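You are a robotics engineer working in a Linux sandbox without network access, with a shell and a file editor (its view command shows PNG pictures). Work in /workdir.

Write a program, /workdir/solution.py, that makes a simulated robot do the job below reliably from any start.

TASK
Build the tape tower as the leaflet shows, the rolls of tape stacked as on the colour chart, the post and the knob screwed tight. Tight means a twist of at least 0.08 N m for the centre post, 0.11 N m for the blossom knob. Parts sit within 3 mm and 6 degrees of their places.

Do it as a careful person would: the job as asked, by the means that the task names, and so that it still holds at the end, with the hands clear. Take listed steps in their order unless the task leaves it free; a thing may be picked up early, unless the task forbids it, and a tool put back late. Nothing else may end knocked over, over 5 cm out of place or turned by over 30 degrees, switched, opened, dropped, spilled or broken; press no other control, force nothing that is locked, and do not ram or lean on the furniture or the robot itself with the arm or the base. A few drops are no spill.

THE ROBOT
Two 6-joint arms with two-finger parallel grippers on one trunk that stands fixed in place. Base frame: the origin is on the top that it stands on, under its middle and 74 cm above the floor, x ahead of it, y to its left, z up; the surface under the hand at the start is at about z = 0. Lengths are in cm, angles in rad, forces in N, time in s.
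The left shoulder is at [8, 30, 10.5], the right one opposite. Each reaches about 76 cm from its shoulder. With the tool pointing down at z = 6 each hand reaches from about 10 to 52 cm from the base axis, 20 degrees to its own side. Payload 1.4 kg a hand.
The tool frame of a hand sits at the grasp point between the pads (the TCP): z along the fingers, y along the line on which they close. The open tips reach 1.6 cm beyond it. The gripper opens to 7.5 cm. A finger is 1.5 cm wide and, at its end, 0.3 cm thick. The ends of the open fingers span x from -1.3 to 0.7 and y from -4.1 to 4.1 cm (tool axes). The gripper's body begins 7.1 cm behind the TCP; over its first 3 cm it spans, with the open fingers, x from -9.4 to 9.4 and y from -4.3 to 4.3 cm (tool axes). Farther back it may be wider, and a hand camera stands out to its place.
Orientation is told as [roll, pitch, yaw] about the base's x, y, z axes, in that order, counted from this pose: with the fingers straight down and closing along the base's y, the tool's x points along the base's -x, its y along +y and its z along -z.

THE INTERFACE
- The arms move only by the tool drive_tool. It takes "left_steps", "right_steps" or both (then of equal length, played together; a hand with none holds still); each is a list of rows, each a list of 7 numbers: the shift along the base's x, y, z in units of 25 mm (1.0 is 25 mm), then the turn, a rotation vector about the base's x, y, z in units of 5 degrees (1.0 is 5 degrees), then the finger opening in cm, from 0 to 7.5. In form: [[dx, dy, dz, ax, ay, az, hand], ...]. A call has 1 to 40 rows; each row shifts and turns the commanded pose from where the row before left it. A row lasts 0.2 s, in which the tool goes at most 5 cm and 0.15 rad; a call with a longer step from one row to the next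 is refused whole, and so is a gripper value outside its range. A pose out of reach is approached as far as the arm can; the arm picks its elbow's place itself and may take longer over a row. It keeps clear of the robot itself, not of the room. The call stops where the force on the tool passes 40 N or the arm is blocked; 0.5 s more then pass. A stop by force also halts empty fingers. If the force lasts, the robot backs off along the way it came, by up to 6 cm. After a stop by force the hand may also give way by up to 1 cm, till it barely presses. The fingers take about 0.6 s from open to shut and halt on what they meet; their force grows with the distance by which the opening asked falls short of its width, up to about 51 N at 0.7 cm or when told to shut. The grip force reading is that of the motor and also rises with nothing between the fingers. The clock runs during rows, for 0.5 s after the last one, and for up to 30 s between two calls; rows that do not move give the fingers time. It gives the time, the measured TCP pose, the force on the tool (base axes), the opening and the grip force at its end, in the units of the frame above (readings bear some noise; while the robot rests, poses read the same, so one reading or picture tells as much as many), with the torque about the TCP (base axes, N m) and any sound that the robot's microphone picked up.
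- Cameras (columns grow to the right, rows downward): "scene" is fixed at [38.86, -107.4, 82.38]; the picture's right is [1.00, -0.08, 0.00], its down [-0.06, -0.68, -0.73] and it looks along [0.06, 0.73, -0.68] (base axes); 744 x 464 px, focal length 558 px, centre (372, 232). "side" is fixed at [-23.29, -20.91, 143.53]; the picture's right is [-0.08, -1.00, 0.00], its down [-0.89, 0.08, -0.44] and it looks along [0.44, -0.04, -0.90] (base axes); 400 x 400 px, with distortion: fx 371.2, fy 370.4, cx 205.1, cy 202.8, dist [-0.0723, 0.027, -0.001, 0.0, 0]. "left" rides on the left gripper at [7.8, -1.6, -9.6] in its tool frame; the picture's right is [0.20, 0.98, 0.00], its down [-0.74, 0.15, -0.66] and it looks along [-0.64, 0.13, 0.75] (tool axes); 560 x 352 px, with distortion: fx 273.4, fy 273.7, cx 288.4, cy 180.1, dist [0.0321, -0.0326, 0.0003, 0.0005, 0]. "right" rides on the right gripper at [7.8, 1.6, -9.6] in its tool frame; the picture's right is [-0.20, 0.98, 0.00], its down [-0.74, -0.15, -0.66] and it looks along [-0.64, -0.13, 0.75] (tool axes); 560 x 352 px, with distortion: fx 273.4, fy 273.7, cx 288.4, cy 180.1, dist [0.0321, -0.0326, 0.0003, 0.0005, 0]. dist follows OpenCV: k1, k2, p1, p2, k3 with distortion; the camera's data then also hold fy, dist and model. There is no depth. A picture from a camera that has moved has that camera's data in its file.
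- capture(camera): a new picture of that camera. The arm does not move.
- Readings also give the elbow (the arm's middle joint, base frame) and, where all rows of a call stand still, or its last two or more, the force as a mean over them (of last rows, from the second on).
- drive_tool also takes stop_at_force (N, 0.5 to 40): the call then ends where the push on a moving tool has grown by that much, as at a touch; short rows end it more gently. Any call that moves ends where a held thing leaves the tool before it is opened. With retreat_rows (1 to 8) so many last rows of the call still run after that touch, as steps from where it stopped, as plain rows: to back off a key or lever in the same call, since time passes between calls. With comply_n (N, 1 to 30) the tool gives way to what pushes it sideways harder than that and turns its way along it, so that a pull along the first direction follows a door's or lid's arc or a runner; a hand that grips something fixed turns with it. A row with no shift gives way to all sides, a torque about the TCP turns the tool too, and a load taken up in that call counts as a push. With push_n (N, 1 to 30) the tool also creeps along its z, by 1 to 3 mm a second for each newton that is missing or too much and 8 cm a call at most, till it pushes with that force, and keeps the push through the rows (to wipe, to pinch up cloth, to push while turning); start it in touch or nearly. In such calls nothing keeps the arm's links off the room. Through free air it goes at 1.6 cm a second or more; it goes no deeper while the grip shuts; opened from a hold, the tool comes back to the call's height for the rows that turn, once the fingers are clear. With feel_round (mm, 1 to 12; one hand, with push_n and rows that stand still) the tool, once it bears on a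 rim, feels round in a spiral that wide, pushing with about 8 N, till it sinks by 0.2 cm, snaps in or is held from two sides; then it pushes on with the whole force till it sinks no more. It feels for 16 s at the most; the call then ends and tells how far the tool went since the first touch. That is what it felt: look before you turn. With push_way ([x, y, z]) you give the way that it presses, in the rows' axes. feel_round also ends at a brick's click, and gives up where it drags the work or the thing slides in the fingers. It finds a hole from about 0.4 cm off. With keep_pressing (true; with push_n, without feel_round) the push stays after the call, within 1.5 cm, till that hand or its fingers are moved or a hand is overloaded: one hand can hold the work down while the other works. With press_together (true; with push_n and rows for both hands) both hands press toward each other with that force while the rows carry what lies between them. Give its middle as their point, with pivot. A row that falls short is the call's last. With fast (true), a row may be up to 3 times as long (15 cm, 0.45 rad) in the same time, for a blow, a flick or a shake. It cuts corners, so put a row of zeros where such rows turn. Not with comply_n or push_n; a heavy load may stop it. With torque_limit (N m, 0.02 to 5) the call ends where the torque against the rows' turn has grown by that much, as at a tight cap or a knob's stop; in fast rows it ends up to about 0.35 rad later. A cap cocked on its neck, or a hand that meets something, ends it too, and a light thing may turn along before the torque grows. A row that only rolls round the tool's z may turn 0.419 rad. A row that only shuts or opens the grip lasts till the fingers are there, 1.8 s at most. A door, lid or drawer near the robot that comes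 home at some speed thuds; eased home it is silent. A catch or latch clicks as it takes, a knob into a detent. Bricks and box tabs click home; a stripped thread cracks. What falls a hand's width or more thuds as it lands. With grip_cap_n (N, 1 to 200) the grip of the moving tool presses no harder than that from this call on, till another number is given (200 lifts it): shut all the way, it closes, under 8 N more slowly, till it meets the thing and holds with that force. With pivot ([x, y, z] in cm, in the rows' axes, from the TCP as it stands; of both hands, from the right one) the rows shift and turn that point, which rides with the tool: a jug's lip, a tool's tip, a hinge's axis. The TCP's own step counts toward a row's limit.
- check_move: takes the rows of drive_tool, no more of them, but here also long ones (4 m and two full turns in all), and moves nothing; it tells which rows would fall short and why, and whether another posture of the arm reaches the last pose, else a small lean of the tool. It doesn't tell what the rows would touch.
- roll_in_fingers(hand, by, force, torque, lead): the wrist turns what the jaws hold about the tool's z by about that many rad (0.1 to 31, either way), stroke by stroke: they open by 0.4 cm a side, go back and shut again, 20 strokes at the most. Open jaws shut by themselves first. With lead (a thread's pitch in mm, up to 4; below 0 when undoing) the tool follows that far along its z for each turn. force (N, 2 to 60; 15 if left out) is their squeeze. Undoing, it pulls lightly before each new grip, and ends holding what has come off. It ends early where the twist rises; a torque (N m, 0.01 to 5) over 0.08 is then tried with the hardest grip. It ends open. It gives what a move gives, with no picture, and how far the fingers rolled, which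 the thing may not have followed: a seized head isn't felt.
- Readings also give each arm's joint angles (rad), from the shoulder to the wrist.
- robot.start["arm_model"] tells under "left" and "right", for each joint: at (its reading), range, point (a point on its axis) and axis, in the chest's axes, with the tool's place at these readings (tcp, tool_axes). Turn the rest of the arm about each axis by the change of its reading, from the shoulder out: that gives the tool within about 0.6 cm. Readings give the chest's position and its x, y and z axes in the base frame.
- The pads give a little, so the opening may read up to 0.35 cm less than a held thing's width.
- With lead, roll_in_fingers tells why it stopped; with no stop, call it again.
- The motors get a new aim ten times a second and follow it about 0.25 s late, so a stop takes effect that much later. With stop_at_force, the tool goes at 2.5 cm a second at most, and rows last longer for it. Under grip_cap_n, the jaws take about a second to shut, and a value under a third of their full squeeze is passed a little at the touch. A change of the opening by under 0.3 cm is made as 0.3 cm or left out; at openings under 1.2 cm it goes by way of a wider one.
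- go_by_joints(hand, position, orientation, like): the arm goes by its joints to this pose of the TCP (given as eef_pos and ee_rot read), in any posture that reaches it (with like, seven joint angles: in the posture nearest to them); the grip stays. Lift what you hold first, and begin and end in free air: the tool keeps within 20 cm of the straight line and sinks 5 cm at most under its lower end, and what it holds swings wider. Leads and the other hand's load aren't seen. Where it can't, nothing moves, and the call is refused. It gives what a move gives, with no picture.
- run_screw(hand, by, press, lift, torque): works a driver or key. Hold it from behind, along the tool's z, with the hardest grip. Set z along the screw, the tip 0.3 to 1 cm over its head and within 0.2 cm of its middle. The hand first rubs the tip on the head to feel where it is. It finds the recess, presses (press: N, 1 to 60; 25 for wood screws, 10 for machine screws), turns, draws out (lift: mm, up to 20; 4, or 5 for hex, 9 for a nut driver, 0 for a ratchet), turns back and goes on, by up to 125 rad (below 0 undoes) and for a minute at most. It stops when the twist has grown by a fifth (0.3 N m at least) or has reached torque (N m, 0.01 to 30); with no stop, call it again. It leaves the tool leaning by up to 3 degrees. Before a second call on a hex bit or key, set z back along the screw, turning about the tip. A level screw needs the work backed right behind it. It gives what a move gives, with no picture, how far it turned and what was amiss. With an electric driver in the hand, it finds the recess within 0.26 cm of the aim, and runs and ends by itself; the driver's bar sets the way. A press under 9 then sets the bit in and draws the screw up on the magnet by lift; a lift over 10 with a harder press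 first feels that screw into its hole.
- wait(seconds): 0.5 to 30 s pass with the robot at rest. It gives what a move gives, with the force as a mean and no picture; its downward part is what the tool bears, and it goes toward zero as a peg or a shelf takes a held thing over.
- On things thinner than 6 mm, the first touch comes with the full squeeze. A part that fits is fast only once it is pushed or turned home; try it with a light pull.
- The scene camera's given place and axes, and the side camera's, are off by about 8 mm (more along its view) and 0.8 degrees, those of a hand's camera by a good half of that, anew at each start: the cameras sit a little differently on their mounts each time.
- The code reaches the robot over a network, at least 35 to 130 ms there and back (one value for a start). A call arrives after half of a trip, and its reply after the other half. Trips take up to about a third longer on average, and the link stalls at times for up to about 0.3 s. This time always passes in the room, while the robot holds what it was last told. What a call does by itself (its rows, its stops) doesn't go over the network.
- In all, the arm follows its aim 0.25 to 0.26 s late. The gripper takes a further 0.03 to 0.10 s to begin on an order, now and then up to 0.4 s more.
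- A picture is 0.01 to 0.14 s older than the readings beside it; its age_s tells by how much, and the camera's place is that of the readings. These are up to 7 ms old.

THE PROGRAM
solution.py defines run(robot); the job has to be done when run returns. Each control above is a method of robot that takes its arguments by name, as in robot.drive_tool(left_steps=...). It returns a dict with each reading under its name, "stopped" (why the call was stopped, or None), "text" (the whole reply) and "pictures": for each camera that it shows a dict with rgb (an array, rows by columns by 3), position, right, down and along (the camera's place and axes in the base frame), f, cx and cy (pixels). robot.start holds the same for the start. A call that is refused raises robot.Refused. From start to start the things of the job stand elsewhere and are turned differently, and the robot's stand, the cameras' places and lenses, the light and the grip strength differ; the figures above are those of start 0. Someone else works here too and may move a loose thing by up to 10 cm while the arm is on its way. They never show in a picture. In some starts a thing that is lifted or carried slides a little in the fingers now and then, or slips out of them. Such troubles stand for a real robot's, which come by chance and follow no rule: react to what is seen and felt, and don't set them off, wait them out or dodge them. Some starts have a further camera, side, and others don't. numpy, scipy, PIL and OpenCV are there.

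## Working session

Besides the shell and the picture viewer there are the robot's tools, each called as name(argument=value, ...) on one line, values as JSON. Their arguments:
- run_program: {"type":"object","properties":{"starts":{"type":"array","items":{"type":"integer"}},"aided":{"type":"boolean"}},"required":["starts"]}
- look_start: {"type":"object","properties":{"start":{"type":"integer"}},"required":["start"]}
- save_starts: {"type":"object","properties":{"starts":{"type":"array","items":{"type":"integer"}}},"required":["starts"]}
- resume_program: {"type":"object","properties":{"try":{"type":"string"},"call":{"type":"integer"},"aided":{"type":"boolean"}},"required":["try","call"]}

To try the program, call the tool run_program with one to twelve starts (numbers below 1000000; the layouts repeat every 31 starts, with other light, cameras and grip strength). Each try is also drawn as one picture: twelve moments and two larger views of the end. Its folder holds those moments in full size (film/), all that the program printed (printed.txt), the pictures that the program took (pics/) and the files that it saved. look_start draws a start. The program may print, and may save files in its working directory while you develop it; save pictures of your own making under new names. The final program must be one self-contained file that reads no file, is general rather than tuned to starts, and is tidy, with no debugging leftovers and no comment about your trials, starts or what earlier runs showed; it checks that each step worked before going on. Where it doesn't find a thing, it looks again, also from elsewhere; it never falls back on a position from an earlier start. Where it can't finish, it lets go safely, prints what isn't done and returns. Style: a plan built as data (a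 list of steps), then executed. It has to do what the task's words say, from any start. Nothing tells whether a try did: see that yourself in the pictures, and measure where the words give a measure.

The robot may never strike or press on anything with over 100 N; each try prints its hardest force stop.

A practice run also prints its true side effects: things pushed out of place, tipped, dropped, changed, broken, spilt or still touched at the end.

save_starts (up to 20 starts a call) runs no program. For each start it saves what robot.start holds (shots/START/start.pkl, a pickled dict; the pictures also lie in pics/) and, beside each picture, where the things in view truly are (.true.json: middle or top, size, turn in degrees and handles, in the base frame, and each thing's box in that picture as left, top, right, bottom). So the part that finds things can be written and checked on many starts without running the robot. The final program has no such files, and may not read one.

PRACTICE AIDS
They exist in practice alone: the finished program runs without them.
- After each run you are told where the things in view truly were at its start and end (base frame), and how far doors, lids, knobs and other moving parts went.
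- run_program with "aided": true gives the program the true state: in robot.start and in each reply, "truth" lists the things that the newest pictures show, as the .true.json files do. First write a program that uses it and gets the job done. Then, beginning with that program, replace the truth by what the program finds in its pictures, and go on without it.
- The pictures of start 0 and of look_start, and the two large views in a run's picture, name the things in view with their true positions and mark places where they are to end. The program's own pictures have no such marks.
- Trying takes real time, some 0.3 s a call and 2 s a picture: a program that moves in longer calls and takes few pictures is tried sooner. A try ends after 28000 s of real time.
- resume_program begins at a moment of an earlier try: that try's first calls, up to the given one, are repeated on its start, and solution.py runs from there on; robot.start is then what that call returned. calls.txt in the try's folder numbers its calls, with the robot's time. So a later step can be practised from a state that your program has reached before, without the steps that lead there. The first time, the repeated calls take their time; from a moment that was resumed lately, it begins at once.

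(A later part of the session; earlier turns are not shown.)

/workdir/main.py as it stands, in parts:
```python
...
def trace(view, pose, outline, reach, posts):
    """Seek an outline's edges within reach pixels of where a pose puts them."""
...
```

run_program(starts=[155,156,159,162,165,167,169,170,171,174,175,176])

```text
start 155: the program ran to its end; ended at 1136 s after 1031 calls; force stops 0; side effects: none; picture: runs/058_start155/film.png
truly, at the start (base frame, cm): wooden spindle middle [33.7, -1.7, 3.8], turned 128.0 degrees; wooden spindle middle [26.1, -18.8, 3.8], turned 13.0 degrees; wooden spindle middle [36.5, -9.5, 3.8], turned -79.0 degrees; red tape roll middle [16.6, 1.2, 0.8], turned -29.0 degrees; orange tape roll middle [47.9, -41.3, 0.8], turned 20.0 degrees; yellow tape roll middle [26.6, 18.9, 0.8], turned -113.0 degrees; white tape roll middle [24.3, -24.9, 0.8], turned -140.0 degrees; blue tape roll middle [65.6, -28.3, 0.8], turned 90.0 degrees; teal tape roll middle [26.2, 4.7, 0.8], turned -7.0 degrees; green tape roll middle [59.4, -16.7, 0.8], turned -130.0 degrees; grey tape roll middle [12.7, -5.6, 0.8], turned -140.0 degrees; black tape roll middle [25.3, -6.2, 0.8], turned 47.0 degrees; brown tape roll middle [41.1, -58.7, 0.8], turned -61.0 degrees; purple tape roll middle [47.3, -3.6, 0.8], turned 106.0 degrees; pink tape roll middle [43.3, -49.6, 0.8], turned 124.0 degrees; pink top plate middle [72.7, -39.1, 1.0], turned 45.0 degrees
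truly, at the end (base frame, cm): wooden spindle middle [38.3, -25.3, 5.8], turned 87.0 degrees; wooden spindle middle [40.5, -17.2, 5.8], turned 34.0 degrees; wooden spindle middle [46.3, -23.1, 5.8], turned -104.0 degrees; red tape roll middle [40.5, -17.1, 2.8], turned -35.0 degrees; orange tape roll middle [40.4, -17.2, 4.3], turned 86.0 degrees; yellow tape roll middle [40.6, -17.3, 5.8], turned 50.0 degrees; white tape roll middle [40.5, -17.2, 7.3], turned -91.0 degrees; blue tape roll middle [46.5, -23.2, 2.8], turned 84.0 degrees; teal tape roll middle [46.4, -23.1, 4.3], turned -58.0 degrees; green tape roll middle [46.4, -23.1, 5.8], turned -134.0 degrees; grey tape roll middle [46.4, -23.1, 7.3], turned 155.0 degrees; black tape roll middle [38.2, -25.3, 2.8], turned 33.0 degrees; brown tape roll middle [38.2, -25.3, 4.3], turned 18.0 degrees; purple tape roll middle [38.2, -25.3, 5.8], turned 97.0 degrees; pink tape roll middle [38.2, -25.2, 7.3], turned 160.0 degrees; pink top plate middle [42.8, -22.2, 9.7], turned 74.0 degrees
The tape tower is built.

start 156: the program ran to its end; ended at 1223 s after 1126 calls; force stops 0; side effects: none; picture: runs/058_start156/film.png
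truly, at the start (base frame, cm): wooden spindle middle [23.3, -9.1, 3.8], turned -161.0 degrees; wooden spindle middle [57.2, -22.8, 3.8], turned -164.0 degrees; wooden spindle middle [36.8, -6.8, 3.8], turned 153.0 degrees; red tape roll middle [30.7, -12.6, 0.8], turned 144.0 degrees; orange tape roll middle [62.5, -50.6, 0.8], turned -92.0 degrees; yellow tape roll middle [5.0, -12.8, 0.8], turned 45.0 degrees; white tape roll middle [37.7, -37.6, 0.8], turned 78.0 degrees; blue tape roll middle [48.6, -34.9, 0.8], turned -114.0 degrees; teal tape roll middle [20.6, -18.0, 0.8], turned -176.0 degrees; green tape roll middle [64.5, -38.7, 0.8], turned -161.0 degrees; grey tape roll middle [28.2, -25.9, 0.8], turned -15.0 degrees; black tape roll middle [19.5, 9.1, 0.8], turned 23.0 degrees; brown tape roll middle [51.8, -47.4, 0.8], turned 179.0 degrees; purple tape roll middle [28.2, -4.1, 0.8], turned 135.0 degrees; pink tape roll middle [53.6, -29.5, 0.8], turned 95.0 degrees; pink top plate middle [71.1, -30.1, 1.0], turned 145.0 degrees
truly, at the end (base frame, cm): wooden spindle middle [40.4, -17.3, 5.8], turned -162.0 degrees; wooden spindle middle [38.3, -25.3, 5.8], turned -179.0 degrees; wooden spindle middle [46.3, -23.2, 5.8], turned 126.0 degrees; red tape roll middle [40.5, -17.3, 2.8], turned 174.0 degrees; orange tape roll middle [40.4, -17.3, 4.3], turned -7.0 degrees; yellow tape roll middle [40.4, -17.1, 5.8], turned 31.0 degrees; white tape roll middle [40.4, -17.1, 7.3], turned 142.0 degrees; blue tape roll middle [46.3, -23.1, 2.8], turned -97.0 degrees; teal tape roll middle [46.3, -23.2, 4.3], turned 169.0 degrees; green tape roll middle [46.3, -23.2, 5.8], turned -142.0 degrees; grey tape roll middle [46.4, -23.3, 7.3], turned -16.0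 degrees; black tape roll middle [38.3, -25.3, 2.8], turned -24.0 degrees; brown tape roll middle [38.4, -25.2, 4.3], turned -122.0 degrees; purple tape roll middle [38.3, -25.4, 5.8], turned 108.0 degrees; pink tape roll middle [38.3, -25.3, 7.3], turned 102.0 degrees; pink top plate middle [41.4, -20.8, 9.7], turned -165.0 degrees
The tape tower is built.

start 159: the program ran to its end; ended at 1147 s after 1067 calls; force stops 0; side effects: none; picture: runs/058_start159/film.png
truly, at the start (base frame, cm): wooden spindle middle [44.1, 4.6, 3.8], turned -134.0 degrees; wooden spindle middle [55.1, 33.2, 3.8], turned -61.0 degrees; wooden spindle middle [57.0, 45.7, 3.8], turned 137.0 degrees; red tape roll middle [28.4, 40.0, 0.8], turned 116.0 degrees; orange tape roll middle [26.2, 15.2, 0.8], turned -51.0 degrees; yellow tape roll middle [64.2, 34.6, 0.8], turned 171.0 degrees; white tape roll middle [22.6, 27.1, 0.8], turned -98.0 degrees; blue tape roll middle [19.4, -10.8, 0.8], turned -98.0 degrees; teal tape roll middle [37.2, 44.5, 0.8], turned 37.0 degrees; green tape roll middle [3.7, 9.9, 0.8], turned -120.0 degrees; grey tape roll middle [60.8, 27.6, 0.8], turned 83.0 degrees; black tape roll middle [42.7, 53.7, 0.8], turned 98.0 degrees; brown tape roll middle [14.0, 20.6, 0.8], turned -123.0 degrees; purple tape roll middle [59.0, 17.8, 0.8], turned -134.0 degrees; pink tape roll middle [18.4, 10.2, 0.8], turned 148.0 degrees; pink top plate middle [33.8, -1.6, 1.0], turned -142.0 degrees
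truly, at the end (base frame, cm): wooden spindle middle [38.2, 25.3, 5.8], turned -122.0 degrees; wooden spindle middle [46.3, 23.2, 5.8], turned -74.0 degrees; wooden spindle middle [40.4, 17.3, 5.8], turned 115.0 degrees; red tape roll middle [46.3, 23.1, 2.8], turned 81.0 degrees; orange tape roll middle [46.5, 23.2, 4.3], turned -23.0 degrees; yellow tape roll middle [46.4, 23.1, 5.8], turned 158.0 degrees; white tape roll middle [46.4, 23.2, 7.3], turned -127.0 degrees; blue tape roll middle [40.4, 17.2, 2.8], turned -92.0 degrees; teal tape roll middle [40.4, 17.2, 4.3], turned -39.0 degrees; green tape roll middle [40.4, 17.2, 5.8], turned -149.0 degrees; grey tape roll middle [40.4, 17.3, 7.3], turned 95.0 degrees; black tape roll middle [38.2, 25.4, 2.8], turned 27.0 degrees; brown tape roll middle [38.1, 25.5, 4.3], turned -155.0 degrees; purple tape roll middle [38.2, 25.4, 5.8], turned -144.0 degrees; pink tape roll middle [38.1, 25.4, 7.3], turned -162.0 degrees; pink top plate middle [40.8, 22.8, 9.7], turned -135.0 degrees
The tape tower is built.

start 162: the program ran to its end; ended at 1194 s after 1030 calls; force stops 0; side effects: none; picture: runs/058_start162/film.png
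truly, at the start (base frame, cm): wooden spindle middle [56.0, 22.8, 3.8], turned 52.0 degrees; wooden spindle middle [51.9, 16.5, 3.8], turned -94.0 degrees; wooden spindle middle [49.3, 25.5, 3.8], turned 160.0 degrees; red tape roll middle [43.1, 31.4, 0.8], turned 155.0 degrees; orange tape roll middle [23.4, -12.5, 0.8], turned -46.0 degrees; yellow tape roll middle [57.5, 39.8, 0.8], turned 22.0 degrees; white tape roll middle [3.1, 15.4, 0.8], turned -39.0 degrees; blue tape roll middle [16.7, -20.1, 0.8], turned 134.0 degrees; teal tape roll middle [30.0, 38.9, 0.8], turned 22.0 degrees; green tape roll middle [49.9, 7.8, 0.8], turned 68.0 degrees; grey tape roll middle [27.1, 26.0, 0.8], turned -122.0 degrees; black tape roll middle [54.3, 31.4, 0.8], turned 99.0 degrees; brown tape roll middle [17.4, 21.4, 0.8], turned 160.0 degrees; purple tape roll middle [72.9, 25.4, 0.8], turned 75.0 degrees; pink tape roll middle [40.2, -0.4, 0.8], turned 89.0 degrees; pink top plate middle [18.2, -3.6, 1.0], turned 48.0 degrees
truly, at the end (base frame, cm): wooden spindle middle [31.2, 18.3, 5.8], turned 33.0 degrees; wooden spindle middle [39.2, 16.1, 5.8], turned -103.0 degrees; wooden spindle middle [33.4, 10.2, 5.8], turned 114.0 degrees; red tape roll middle [39.2, 16.1, 2.8], turned 129.0 degrees; orange tape roll middle [39.3, 16.2, 4.3], turned -2.0 degrees; yellow tape roll middle [39.1, 16.1, 5.8], turned -12.0 degrees; white tape roll middle [39.1, 16.1, 7.3], turned 87.0 degrees; blue tape roll middle [33.5, 10.2, 2.8], turned -35.0 degrees; teal tape roll middle [33.4, 10.1, 4.3], turned -50.0 degrees; green tape roll middle [33.4, 10.1, 5.8], turned 43.0 degrees; grey tape roll middle [33.3, 10.1, 7.3], turned 167.0 degrees; black tape roll middle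 [31.1, 18.3, 2.8], turned 70.0 degrees; brown tape roll middle [31.2, 18.3, 4.3], turned 143.0 degrees; purple tape roll middle [31.1, 18.2, 5.8], turned 50.0 degrees; pink tape roll middle [31.1, 18.3, 7.3], turned 105.0 degrees; pink top plate middle [35.7, 15.1, 9.7], turned 105.0 degrees
The tape tower is built.

start 165: the program ran to its end; ended at 1230 s after 1066 calls; force stops 0; side effects: none; picture: runs/058_start165/film.png
truly, at the start (base frame, cm): wooden spindle middle [23.1, -24.5, 3.8], turned -113.0 degrees; wooden spindle middle [33.8, -2.8, 3.8], turned 114.0 degrees; wooden spindle middle [53.5, -8.5, 3.8], turned 87.0 degrees; red tape roll middle [28.2, -29.6, 0.8], turned 165.0 degrees; orange tape roll middle [41.4, -50.8, 0.8], turned -26.0 degrees; yellow tape roll middle [30.5, 9.7, 0.8], turned -131.0 degrees; white tape roll middle [36.9, -8.0, 0.8], turned 118.0 degrees; blue tape roll middle [58.1, -46.5, 0.8], turned -49.0 degrees; teal tape roll middle [38.4, -42.9, 0.8], turned 68.0 degrees; green tape roll middle [57.5, -20.1, 0.8], turned -52.0 degrees; grey tape roll middle [17.8, 0.7, 0.8], turned 69.0 degrees; black tape roll middle [24.3, -14.5, 0.8], turned -133.0 degrees; brown tape roll middle [44.7, -37.7, 0.8], turned -135.0 degrees; purple tape roll middle [12.8, 8.0, 0.8], turned 9.0 degrees; pink tape roll middle [66.9, -46.9, 0.8], turned 147.0 degrees; pink top plate middle [68.5, -29.3, 1.0], turned 139.0 degrees
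truly, at the end (base frame, cm): wooden spindle middle [40.5, -17.3, 5.8], turned -67.0 degrees; wooden spindle middle [38.3, -25.3, 5.8], turned 73.0 degrees; red tape roll middle [40.5, -17.2, 2.8], turned -132.0 degrees; orange tape roll middle [40.5, -17.1, 4.3], turned 56.0 degrees; yellow tape roll middle [40.5, -17.2, 5.8], turned -140.0 degrees; white tape roll middle [40.6, -17.2, 7.3], turned 132.0 degrees; blue tape roll middle [46.4, -23.2, 2.8], turned -36.0 degrees; teal tape roll middle [46.5, -23.1, 4.3], turned 99.0 degrees; green tape roll middle [46.5, -23.2, 5.8], turned -39.0 degrees; black tape roll middle [38.3, -25.4, 2.8], turned -153.0 degrees; brown tape roll middle [38.3, -25.3, 4.3], turned -100.0 degrees; purple tape roll middle [38.2, -25.4, 5.8], turned -48.0 degrees; pink tape roll middle [38.2, -25.4, 7.3], turned 173.0 degrees; pink top plate middle [41.5, -20.7, 9.7], turned -165.0 degrees; centre post middle [41.7, -21.9, 6.9], turned -45.0 degrees; blossom knob middle [41.7, -21.9, 11.6], turned 23.0 degrees
The tape tower is built.

start 167: the program ran to its end; ended at 1198 s after 1092 calls; force stops 0; side effects: none; picture: runs/058_start167/film.png
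truly, at the start (base frame, cm): wooden spindle middle [23.7, -11.3, 3.8], turned 135.0 degrees; wooden spindle middle [17.2, -4.0, 3.8], turned -123.0 degrees; wooden spindle middle [1.7, -8.9, 3.8], turned -88.0 degrees; red tape roll middle [20.1, -19.7, 0.8], turned 120.0 degrees; orange tape roll middle [41.9, -35.9, 0.8], turned -37.0 degrees; yellow tape roll middle [41.6, -11.0, 0.8], turned -22.0 degrees; white tape roll middle [64.8, -49.6, 0.8], turned -68.0 degrees; blue tape roll middle [39.8, -43.7, 0.8], turned -165.0 degrees; teal tape roll middle [30.4, -37.2, 0.8], turned 161.0 degrees; green tape roll middle [48.7, -15.7, 0.8], turned 41.0 degrees; grey tape roll middle [32.6, 2.4, 0.8], turned 115.0 degrees; black tape roll middle [8.0, 10.5, 0.8], turned -21.0 degrees; brown tape roll middle [33.5, -48.0, 0.8], turned 168.0 degrees; purple tape roll middle [13.9, 3.2, 0.8], turned -60.0 degrees; pink tape roll middle [67.7, -41.2, 0.8], turned -166.0 degrees; pink top plate middle [59.1, -29.6, 1.0], turned 127.0 degrees
truly, at the end (base frame, cm): wooden spindle middle [33.3, -17.3, 5.8], turned 144.0 degrees; wooden spindle middle [39.2, -23.2, 5.8], turned -177.0 degrees; wooden spindle middle [31.2, -25.3, 5.8], turned -161.0 degrees; red tape roll middle [33.3, -17.3, 2.8], turned 170.0 degrees; orange tape roll middle [33.3, -17.3, 4.3], turned 25.0 degrees; yellow tape roll middle [33.3, -17.4, 5.8], turned 20.0 degrees; white tape roll middle [33.4, -17.2, 7.3], turned 3.0 degrees; blue tape roll middle [39.3, -23.2, 2.8], turned -133.0 degrees; teal tape roll middle [39.2, -23.1, 4.3], turned -172.0 degrees; green tape roll middle [39.1, -23.2, 5.8], turned 34.0 degrees; grey tape roll middle [39.2, -23.3, 7.3], turned 78.0 degrees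; black tape roll middle [31.1, -25.3, 2.8], turned -94.0 degrees; brown tape roll middle [31.1, -25.3, 4.3], turned -135.0 degrees; purple tape roll middle [31.1, -25.3, 5.8], turned -109.0 degrees; pink tape roll middle [31.1, -25.3, 7.3], turned -146.0 degrees; pink top plate middle [34.3, -20.7, 9.7], turned -165.0 degrees
The tape tower is built.

start 169: the program ran to its end; ended at 1272 s after 1078 calls; force stops 0; side effects: none; picture: runs/058_start169/film.png
truly, at the start (base frame, cm): wooden spindle middle [34.4, 5.4, 3.8], turned -70.0 degrees; wooden spindle middle [59.2, -26.0, 3.8], turned -133.0 degrees; wooden spindle middle [23.4, -6.3, 3.8], turned -85.0 degrees; red tape roll middle [46.3, -4.0, 0.8], turned 0.0 degrees; orange tape roll middle [48.7, -51.5, 0.8], turned 34.0 degrees; yellow tape roll middle [30.3, -11.3, 0.8], turned 13.0 degrees; white tape roll middle [27.5, -25.4, 0.8], turned -31.0 degrees; blue tape roll middle [31.9, -36.6, 0.8], turned -14.0 degrees; teal tape roll middle [68.0, -24.0, 0.8], turned -46.0 degrees; green tape roll middle [57.3, -36.7, 0.8], turned 171.0 degrees; grey tape roll middle [17.6, -33.0, 0.8], turned 18.0 degrees; black tape roll middle [30.6, 17.0, 0.8], turned 171.0 degrees; brown tape roll middle [59.3, -48.9, 0.8], turned -9.0 degrees; purple tape roll middle [19.3, 8.0, 0.8], turned 93.0 degrees; pink tape roll middle [36.8, -6.6, 0.8], turned 114.0 degrees; pink top plate middle [72.0, -38.6, 1.0], turned 129.0 degrees
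truly, at the end (base frame, cm): wooden spindle middle [38.3, -25.3, 5.8], turned -96.0 degrees; wooden spindle middle [46.3, -23.2, 5.8], turned -130.0 degrees; wooden spindle middle [40.4, -17.3, 5.8], turned -88.0 degrees; red tape roll middle [40.4, -17.4, 2.8], turned 32.0 degrees; orange tape roll middle [40.4, -17.2, 4.3], turned 124.0 degrees; yellow tape roll middle [40.4, -17.2, 5.8], turned 26.0 degrees; white tape roll middle [40.4, -17.3, 7.3], turned 8.0 degrees; blue tape roll middle [46.5, -23.2, 2.8], turned 9.0 degrees; teal tape roll middle [46.4, -23.1, 4.3], turned -43.0 degrees; green tape roll middle [46.4, -23.2, 5.8], turned -158.0 degrees; grey tape roll middle [46.3, -23.2, 7.3], turned 85.0 degrees; black tape roll middle [38.1, -25.3, 2.8], turned 117.0 degrees; brown tape roll middle [38.2, -25.3, 4.3], turned 19.0 degrees; purple tape roll middle [38.2, -25.3, 5.8], turned 46.0 degrees; pink tape roll middle [38.2, -25.3, 7.3], turned 86.0 degrees; pink top plate middle [41.4, -20.8, 9.7], turned -165.0 degrees
The tape tower is built.

start 170: the program ran to its end; ended at 1092 s after 968 calls; force stops 0; side effects: none; picture: runs/058_start170/film.png
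truly, at the start (base frame, cm): wooden spindle middle [22.0, -7.7, 3.8], turned -6.0 degrees; wooden spindle middle [12.4, 8.7, 3.8], turned -127.0 degrees; wooden spindle middle [30.7, -15.7, 3.8], turned -15.0 degrees; red tape roll middle [17.0, -26.1, 0.8], turned 36.0 degrees; orange tape roll middle [33.1, -61.2, 0.8], turned -37.0 degrees; yellow tape roll middle [14.1, -1.9, 0.8], turned 90.0 degrees; white tape roll middle [32.3, -48.7, 0.8], turned -34.0 degrees; blue tape roll middle [51.3, -29.8, 0.8], turned -94.0 degrees; teal tape roll middle [48.6, -19.4, 0.8], turned -116.0 degrees; green tape roll middle [49.4, -43.0, 0.8], turned 146.0 degrees; grey tape roll middle [39.2, -15.5, 0.8], turned 68.0 degrees; black tape roll middle [17.8, -42.6, 0.8], turned -142.0 degrees; brown tape roll middle [57.7, -52.5, 0.8], turned -97.0 degrees; purple tape roll middle [-2.9, -11.1, 0.8], turned -141.0 degrees; pink tape roll middle [26.6, -55.3, 0.8], turned -13.0 degrees; pink top plate middle [61.2, -36.7, 1.0], turned 127.0 degrees
truly, at the end (base frame, cm): wooden spindle middle [39.2, -30.2, 5.8], turned -60.0 degrees; wooden spindle middle [31.2, -32.4, 5.8], turned 160.0 degrees; wooden spindle middle [33.4, -24.3, 5.8], turned -4.0 degrees; red tape roll middle [33.5, -24.2, 2.8], turned 119.0 degrees; orange tape roll middle [33.5, -24.2, 4.3], turned 68.0 degrees; yellow tape roll middle [33.5, -24.4, 5.8], turned 58.0 degrees; white tape roll middle [33.4, -24.3, 7.3], turned 42.0 degrees; blue tape roll middle [39.2, -30.2, 2.8], turned -79.0 degrees; teal tape roll middle [39.1, -30.3, 4.3], turned -130.0 degrees; green tape roll middle [39.2, -30.2, 5.8], turned 162.0 degrees; grey tape roll middle [39.3, -30.2, 7.3], turned 44.0 degrees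; black tape roll middle [31.3, -32.2, 2.8], turned -25.0 degrees; brown tape roll middle [31.2, -32.3, 4.3], turned -65.0 degrees; purple tape roll middle [31.2, -32.3, 5.8], turned 127.0 degrees; pink tape roll middle [31.3, -32.3, 7.3], turned 47.0 degrees; pink top plate middle [34.3, -27.8, 9.7], turned -165.0 degrees
The tape tower is built.

start 171: the program ran to its end; ended at 1232 s after 1046 calls; force stops 0; side effects: none; picture: runs/058_start171/film.png
truly, at the start (base frame, cm): wooden spindle middle [42.6, -1.2, 3.8], turned 144.0 degrees; wooden spindle middle [38.5, 5.6, 3.8], turned 123.0 degrees; wooden spindle middle [37.6, 14.4, 3.8], turned 90.0 degrees; red tape roll middle [15.2, 4.1, 0.8], turned -67.0 degrees; orange tape roll middle [29.2, -59.1, 0.8], turned 120.0 degrees; yellow tape roll middle [10.9, -4.7, 0.8], turned 156.0 degrees; white tape roll middle [45.9, -30.2, 0.8], turned -44.0 degrees; blue tape roll middle [15.2, -27.0, 0.8], turned 144.0 degrees; teal tape roll middle [34.8, -3.4, 0.8], turned 86.0 degrees; green tape roll middle [19.8, -54.4, 0.8], turned 65.0 degrees; grey tape roll middle [43.4, -7.2, 0.8], turned -103.0 degrees; black tape roll middle [45.6, 9.1, 0.8], turned -178.0 degrees; brown tape roll middle [24.7, -6.4, 0.8], turned -43.0 degrees; purple tape roll middle [44.9, -19.6, 0.8], turned -132.0 degrees; pink tape roll middle [22.4, -40.5, 0.8], turned -111.0 degrees; pink top plate middle [41.4, -45.2, 1.0], turned 97.0 degrees
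truly, at the end (base frame, cm): wooden spindle middle [31.3, -24.2, 5.8], turned 100.0 degrees; wooden spindle middle [24.1, -20.0, 5.8], turned 91.0 degrees; wooden spindle middle [31.4, -15.8, 5.8], turned 64.0 degrees; red tape roll middle [31.4, -15.7, 2.8], turned -112.0 degrees; orange tape roll middle [31.3, -15.7, 4.3], turned -159.0 degrees; yellow tape roll middle [31.3, -15.7, 5.8], turned 108.0 degrees; white tape roll middle [31.3, -15.7, 7.3], turned -14.0 degrees; blue tape roll middle [31.4, -24.3, 2.8], turned -117.0 degrees; teal tape roll middle [31.2, -24.2, 4.3], turned 41.0 degrees; green tape roll middle [31.2, -24.2, 5.8], turned 109.0 degrees; grey tape roll middle [31.2, -24.2, 7.3], turned -137.0 degrees; black tape roll middle [24.0, -20.0, 2.8], turned 153.0 degrees; brown tape roll middle [24.0, -20.0, 4.3], turned -81.0 degrees; purple tape roll middle [24.0, -20.0, 5.8], turned -131.0 degrees; pink tape roll middle [24.0, -19.9, 7.3], turned -49.0 degrees; pink top plate middle [29.5, -19.0, 9.7], turned 150.0 degrees
The tape tower is built.

start 174: the program ran to its end; ended at 1221 s after 1115 calls; force stops 0; side effects: none; picture: runs/058_start174/film.png
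truly, at the start (base frame, cm): wooden spindle middle [44.7, -14.9, 3.8], turned 26.0 degrees; wooden spindle middle [29.0, -7.1, 3.8], turned 75.0 degrees; wooden spindle middle [18.8, 2.5, 3.8], turned -38.0 degrees; red tape roll middle [13.4, -9.6, 0.8], turned 140.0 degrees; orange tape roll middle [28.2, -61.2, 0.8], turned 68.0 degrees; yellow tape roll middle [32.8, -1.6, 0.8], turned 65.0 degrees; white tape roll middle [27.9, -41.5, 0.8], turned -69.0 degrees; blue tape roll middle [40.6, -59.9, 0.8], turned 1.0 degrees; teal tape roll middle [47.1, -23.6, 0.8], turned -65.0 degrees; green tape roll middle [49.5, -47.9, 0.8], turned -179.0 degrees; grey tape roll middle [18.2, -35.0, 0.8], turned -47.0 degrees; black tape roll middle [31.7, -14.3, 0.8], turned 71.0 degrees; brown tape roll middle [40.8, -48.8, 0.8], turned -134.0 degrees; purple tape roll middle [21.1, -8.4, 0.8], turned 131.0 degrees; pink tape roll middle [57.1, -57.9, 0.8], turned 134.0 degrees; pink top plate middle [57.8, -37.1, 1.0], turned 146.0 degrees
truly, at the end (base frame, cm): wooden spindle middle [31.2, -32.3, 5.8], turned 15.0 degrees; wooden spindle middle [39.3, -30.2, 5.8], turned 29.0 degrees; wooden spindle middle [33.5, -24.3, 5.8], turned -68.0 degrees; red tape roll middle [33.5, -24.3, 2.8], turned 125.0 degrees; orange tape roll middle [33.5, -24.3, 4.3], turned -180.0 degrees; yellow tape roll middle [33.5, -24.3, 5.8], turned 75.0 degrees; white tape roll middle [33.5, -24.2, 7.3], turned 6.0 degrees; blue tape roll middle [39.4, -30.2, 2.8], turned 39.0 degrees; teal tape roll middle [39.3, -30.2, 4.3], turned -74.0 degrees; green tape roll middle [39.2, -30.2, 5.8], turned -157.0 degrees; grey tape roll middle [39.4, -30.2, 7.3], turned 19.0 degrees; black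 tape roll middle [31.1, -32.4, 2.8], turned 62.0 degrees; brown tape roll middle [31.2, -32.4, 4.3], turned -82.0 degrees; purple tape roll middle [31.2, -32.4, 5.8], turned 97.0 degrees; pink tape roll middle [31.2, -32.3, 7.3], turned 158.0 degrees; pink top plate middle [34.3, -27.8, 9.7], turned -166.0 degrees
The tape tower is built.

start 175: the program ran to its end; ended at 1105 s after 1008 calls; force stops 0; side effects: none; picture: runs/058_start175/film.png
truly, at the start (base frame, cm): wooden spindle middle [28.1, 9.6, 3.8], turned -61.0 degrees; wooden spindle middle [61.1, -18.8, 3.8], turned 131.0 degrees; wooden spindle middle [30.9, -11.9, 3.8], turned 159.0 degrees; red tape roll middle [32.9, -35.3, 0.8], turned -145.0 degrees; orange tape roll middle [65.7, -33.6, 0.8], turned 48.0 degrees; yellow tape roll middle [24.6, -18.2, 0.8], turned -19.0 degrees; white tape roll middle [59.9, -26.9, 0.8], turned 169.0 degrees; blue tape roll middle [54.2, -11.2, 0.8], turned -62.0 degrees; teal tape roll middle [21.8, -30.5, 0.8], turned -68.0 degrees; green tape roll middle [52.7, -36.7, 0.8], turned 37.0 degrees; grey tape roll middle [37.4, -2.1, 0.8], turned 76.0 degrees; black tape roll middle [19.3, -10.2, 0.8], turned 135.0 degrees; brown tape roll middle [41.4, -54.7, 0.8], turned 170.0 degrees; purple tape roll middle [25.8, -5.0, 0.8], turned -121.0 degrees; pink tape roll middle [26.2, -38.4, 0.8], turned -25.0 degrees; pink top plate middle [73.7, -44.5, 1.0], turned 65.0 degrees
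truly, at the end (base frame, cm): wooden spindle middle [46.4, -23.1, 5.8], turned -114.0 degrees; wooden spindle middle [38.3, -25.3, 5.8], turned 144.0 degrees; wooden spindle middle [40.4, -17.3, 5.8], turned 174.0 degrees; red tape roll middle [40.3, -17.2, 2.8], turned -69.0 degrees; orange tape roll middle [40.4, -17.2, 4.3], turned 27.0 degrees; yellow tape roll middle [40.5, -17.2, 5.8], turned -2.0 degrees; white tape roll middle [40.5, -17.2, 7.3], turned -160.0 degrees; blue tape roll middle [46.4, -23.3, 2.8], turned -59.0 degrees; teal tape roll middle [46.4, -23.1, 4.3], turned -26.0 degrees; green tape roll middle [46.4, -23.1, 5.8], turned 55.0 degrees; grey tape roll middle [46.5, -23.1, 7.3], turned 29.0 degrees; black tape roll middle [38.3, -25.2, 2.8], turned 116.0 degrees; brown tape roll middle [38.4, -25.1, 4.3], turned -116.0 degrees; purple tape roll middle [38.3, -25.4, 5.8], turned -150.0 degrees; pink tape roll middle [38.3, -25.3, 7.3], turned 6.0 degrees; pink top plate middle [42.8, -22.2, 9.7], turned 75.0 degrees
The tape tower is built.

start 176: the program ran to its end; ended at 1120 s after 1011 calls; force stops 0; side effects: none; picture: runs/058_start176/film.png
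truly, at the start (base frame, cm): wooden spindle middle [43.8, -1.0, 3.8], turned -178.0 degrees; wooden spindle middle [30.6, 36.8, 3.8], turned 124.0 degrees; wooden spindle middle [46.4, 43.1, 3.8], turned 2.0 degrees; red tape roll middle [23.6, 52.2, 0.8], turned -140.0 degrees; orange tape roll middle [40.0, 5.1, 0.8], turned 89.0 degrees; yellow tape roll middle [22.8, 43.8, 0.8], turned -170.0 degrees; white tape roll middle [27.9, -5.1, 0.8], turned -93.0 degrees; blue tape roll middle [15.8, 13.1, 0.8], turned 155.0 degrees; teal tape roll middle [37.5, 38.2, 0.8], turned 161.0 degrees; green tape roll middle [22.9, -20.9, 0.8], turned 81.0 degrees; grey tape roll middle [42.4, 30.8, 0.8], turned 165.0 degrees; black tape roll middle [43.4, 14.6, 0.8], turned 102.0 degrees; brown tape roll middle [15.5, 5.4, 0.8], turned -67.0 degrees; purple tape roll middle [16.2, 25.1, 0.8], turned 47.0 degrees; pink tape roll middle [8.5, 2.8, 0.8], turned -81.0 degrees; pink top plate middle [40.6, -14.9, 1.0], turned 110.0 degrees
truly, at the end (base frame, cm): wooden spindle middle [24.1, 20.1, 5.8], turned -168.0 degrees; wooden spindle middle [31.4, 24.2, 5.8], turned 108.0 degrees; wooden spindle middle [31.3, 15.9, 5.8], turned -47.0 degrees; red tape roll middle [31.4, 24.2, 2.8], turned -176.0 degrees; orange tape roll middle [31.3, 24.1, 4.3], turned 127.0 degrees; yellow tape roll middle [31.3, 24.1, 5.8], turned 150.0 degrees; white tape roll middle [31.3, 24.2, 7.3], turned -31.0 degrees; blue tape roll middle [31.5, 15.7, 2.8], turned 173.0 degrees; teal tape roll middle [31.4, 15.9, 4.3], turned 116.0 degrees; green tape roll middle [31.4, 15.9, 5.8], turned 140.0 degrees; grey tape roll middle [31.3, 15.8, 7.3], turned 134.0 degrees; black tape roll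 middle [24.2, 20.1, 2.8], turned 154.0 degrees; brown tape roll middle [24.2, 20.1, 4.3], turned -9.0 degrees; purple tape roll middle [24.1, 20.1, 5.8], turned 16.0 degrees; pink tape roll middle [24.1, 20.2, 7.3], turned -158.0 degrees; pink top plate middle [29.6, 21.1, 9.7], turned 150.0 degrees
The tape tower is built.
```

```bash
cd /workdir; cmp solution.py final.py && echo same; ls runs/058_start165 runs/058_start165/film; ls runs/058_start165/pics | tail -3; ls runs/058_start165/pics | wc -l; tail -8 runs/058_start165/calls.txt | cut -c1-260; cat runs/058_*/printed.txt | sort | uniq -c; grep -il "thud\|crack" runs/058_*/calls.txt
```

```text
same
runs/058_start165:
calls.txt
film
film.png
pics
printed.txt
solution.py

runs/058_start165/film:
00_0s.png
01_41s.png
02_105s.png
03_151s.png
04_212s.png
05_295s.png
06_450s.png
07_617s.png
08_806s.png
09_942s.png
10_1100s.png
11_1230s.png
976_right.png
996_right.json
996_right.png
290
1059 1220.7 s drive_tool
1060 1221.9 s drive_tool
1061 1222.7 s drive_tool
1062 1224.1 s drive_tool
1063 1225.4 s drive_tool
1064 1225.6 s capture
1065 1226.9 s drive_tool
1066 1230.4 s drive_tool
     12 The tape tower is built.
```

View /workdir/runs/058_start165/film.png

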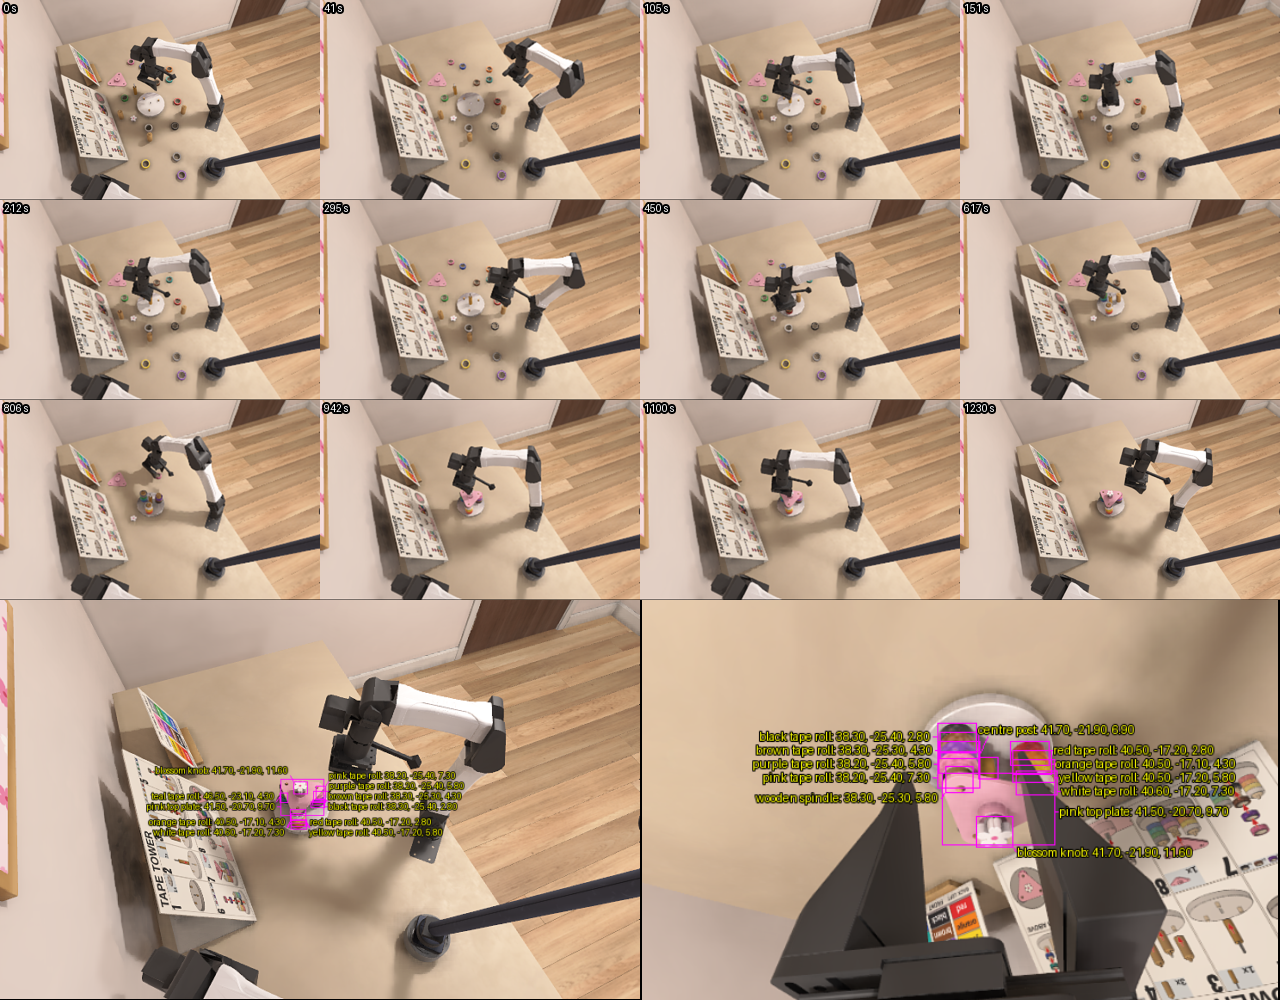

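```bash
cd /workdir && cat > /tmp/m.py <<'E'
import glob,cv2,numpy as np,os
tiles=[]
for d in sorted(glob.glob('/workdir/runs/058_start*')):
    ps=sorted(glob.glob(d+'/pics/*.png'),key=lambda p:int(os.path.basename(p).split('_')[0]))
    last=cv2.resize(cv2.imread(ps[-1])[0:290,130:450],(240,218))
    f=cv2.imread(sorted(glob.glob(d+'/film/11_*.png'))[0]); f=cv2.resize(f,(349,218),interpolation=cv2.INTER_AREA)
    t=np.hstack([f,last]); cv2.putText(t,d[-3:],(4,18),0,0.6,(0,255,255),2); tiles.append(t)
cv2.imwrite('/workdir/v/end12.png',np.vstack([np.hstack(tiles[k:k+3]) for k in range(0,12,3)]))
d='/workdir/runs/058_start165'
ps=sorted(glob.glob(d+'/pics/*.png'),key=lambda p:int(os.path.basename(p).split('_')[0]))
tm={int(l.split()[0]):float(l.split()[1]) for l in open(d+'/calls.txt') if l[0].isdigit()}
n=lambda p:int(os.path.basename(p).split('_')[0])
pick=[p for p in ps if 640<tm.get(n(p),0)<900]; pick=pick[::max(1,len(pick)//12)][:12]
T=[]
for p in pick:
    t=cv2.resize(cv2.imread(p),(392,246),interpolation=cv2.INTER_AREA); cv2.putText(t,'%d s'%tm[n(p)],(4,18),0,0.6,(0,255,255),2); T.append(t)
cv2.imwrite('/workdir/v/s165.png',np.vstack([np.hstack(T[k:k+4]) for k in range(0,12,4)]))
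E
python3 /tmp/m.py; python3 - <<'E'
import re,glob,numpy as np
for f in sorted(glob.glob('/workdir/runs/05[67]_*/trace.txt')):
    tz=[];out=[]
    for l in open(f):
        m=re.search(r'T\[\S+, \S+, (\S+)\] w([\d.]+)/([\d.]+)',l)
        if m and float(m[3])>20: tz.append(float(m[1]))
        if 'DONE' in l:
            if 'screw the' in l: out.append('%s free %.2f last %s'%('post' if 'post' in l else 'knob',np.median(tz),tz[-3:]))
            tz=[]
    print(f.split('/')[-2],' | '.join(out))
E
```

```text
056_start133 post free 0.05 last [0.17, 0.22, 0.25] | knob free 0.05 last [0.16, -0.05, 0.33]
056_start142 post free 0.05 last [0.07, 0.19, 0.3] | knob free 0.05 last [0.1, 0.0, 0.34]
056_start65 post free 0.06 last [0.15, 0.14, 0.28] | knob free 0.05 last [0.15, 0.02, 0.37]
056_start67 post free 0.06 last [0.18, 0.19, 0.44] | knob free 0.05 last [0.23, 0.03, 0.39]
056_start70 post free 0.06 last [0.19, 0.18, 0.29] | knob free 0.06 last [0.01, 0.31, 0.31]
057_start126 post free 0.05 last [0.16, 0.19, 0.34] | knob free 0.05 last [0.17, 0.24, 0.39]
057_start130 post free 0.07 last [0.09, 0.25, 0.3] | knob free 0.07 last [0.29, 0.29, 0.4]
057_start135 post free 0.07 last [0.19, 0.23, 0.31] | knob free 0.06 last [0.04, 0.24, 0.29]
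057_start137 post free 0.06 last [0.16, 0.26, 0.23] | knob free 0.06 last [0.32, 0.27, 0.49]
057_start141 post free 0.05 last [0.12, 0.19, 0.29] | knob free 0.06 last [0.31, 0.0, 0.43]
057_start148 post free 0.06 last [0.1, 0.23, 0.32] | knob free 0.06 last [0.11, -0.01, 0.36]
057_start152 post free 0.07 last [0.14, 0.21, 0.26] | knob free 0.07 last [0.01, 0.27, 0.48]
057_start154 post free 0.06 last [0.16, 0.16, 0.27] | knob free 0.06 last [0.19, 0.05, 0.33]
```

View /workdir/v/end12.png

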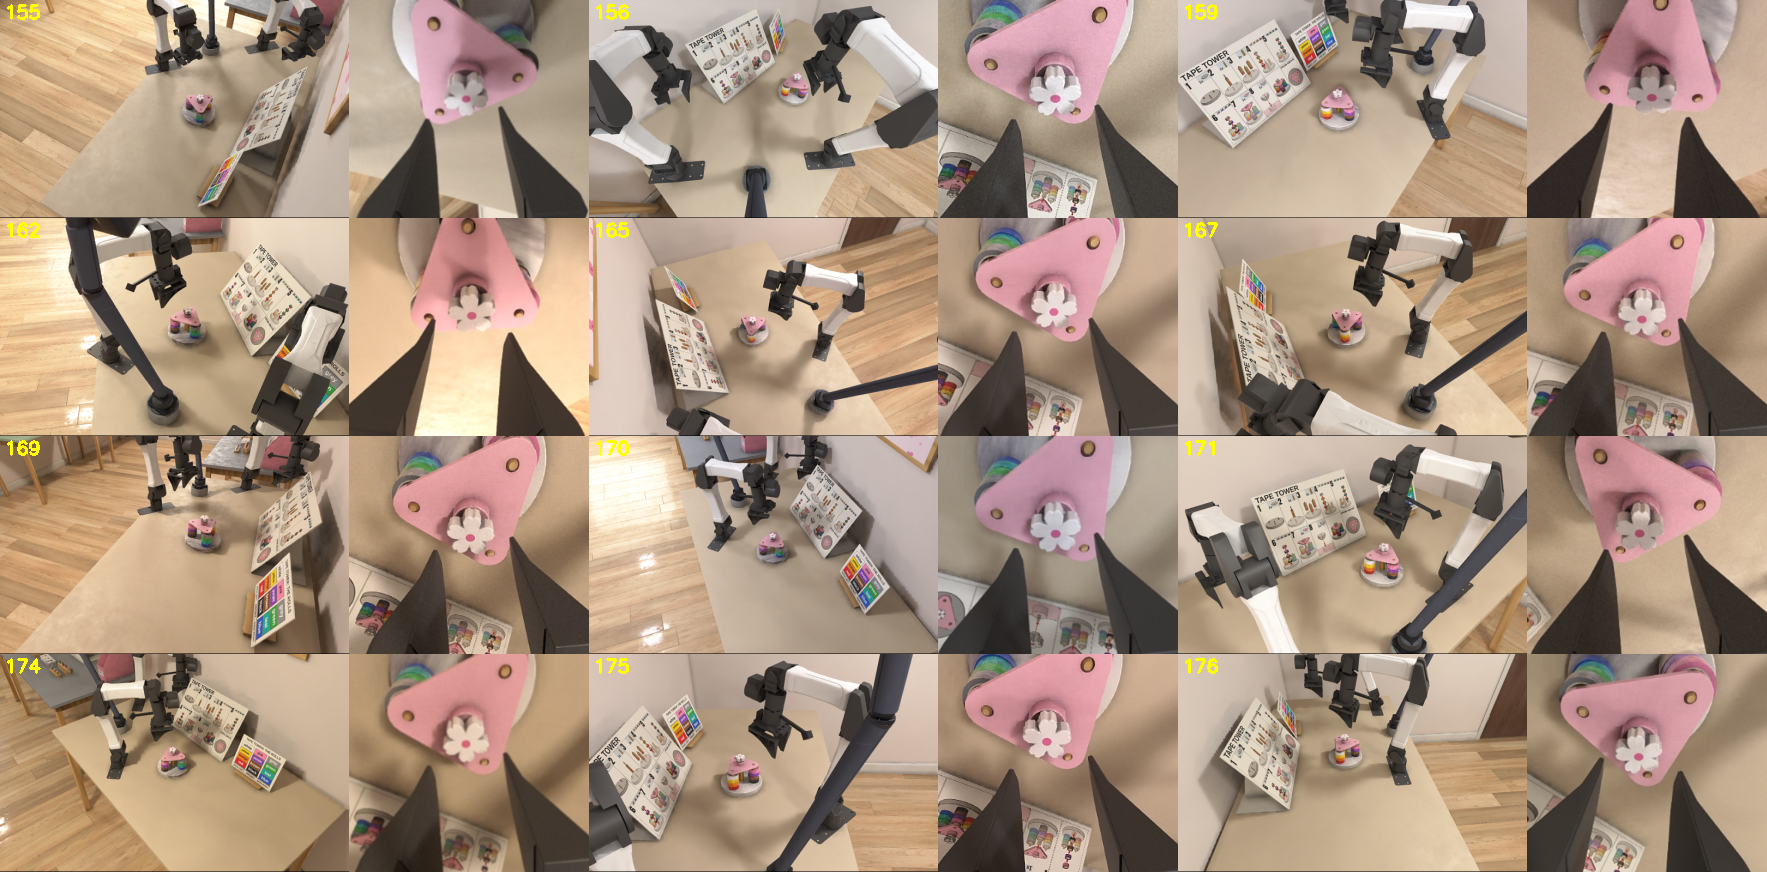

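View /workdir/v/s165.png

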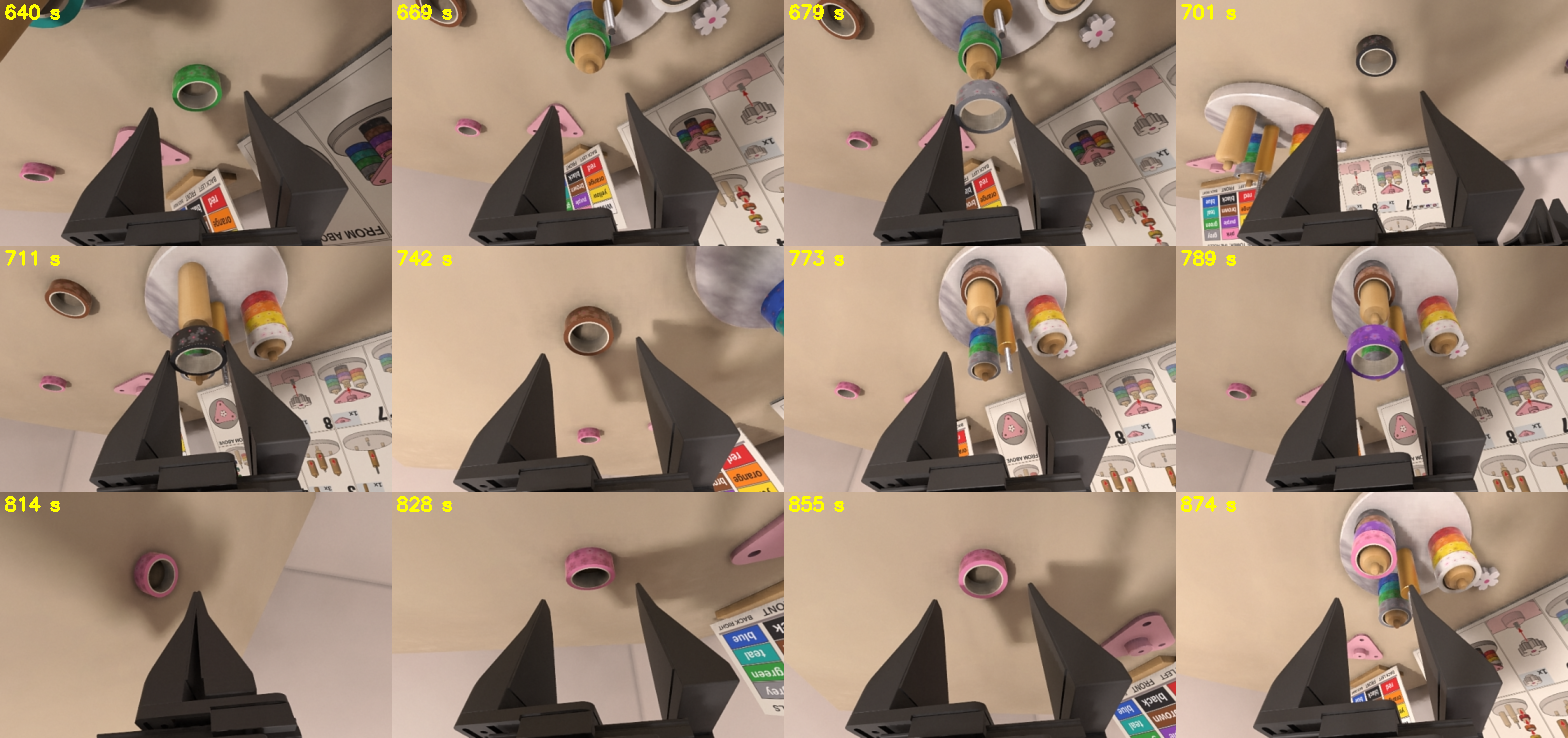

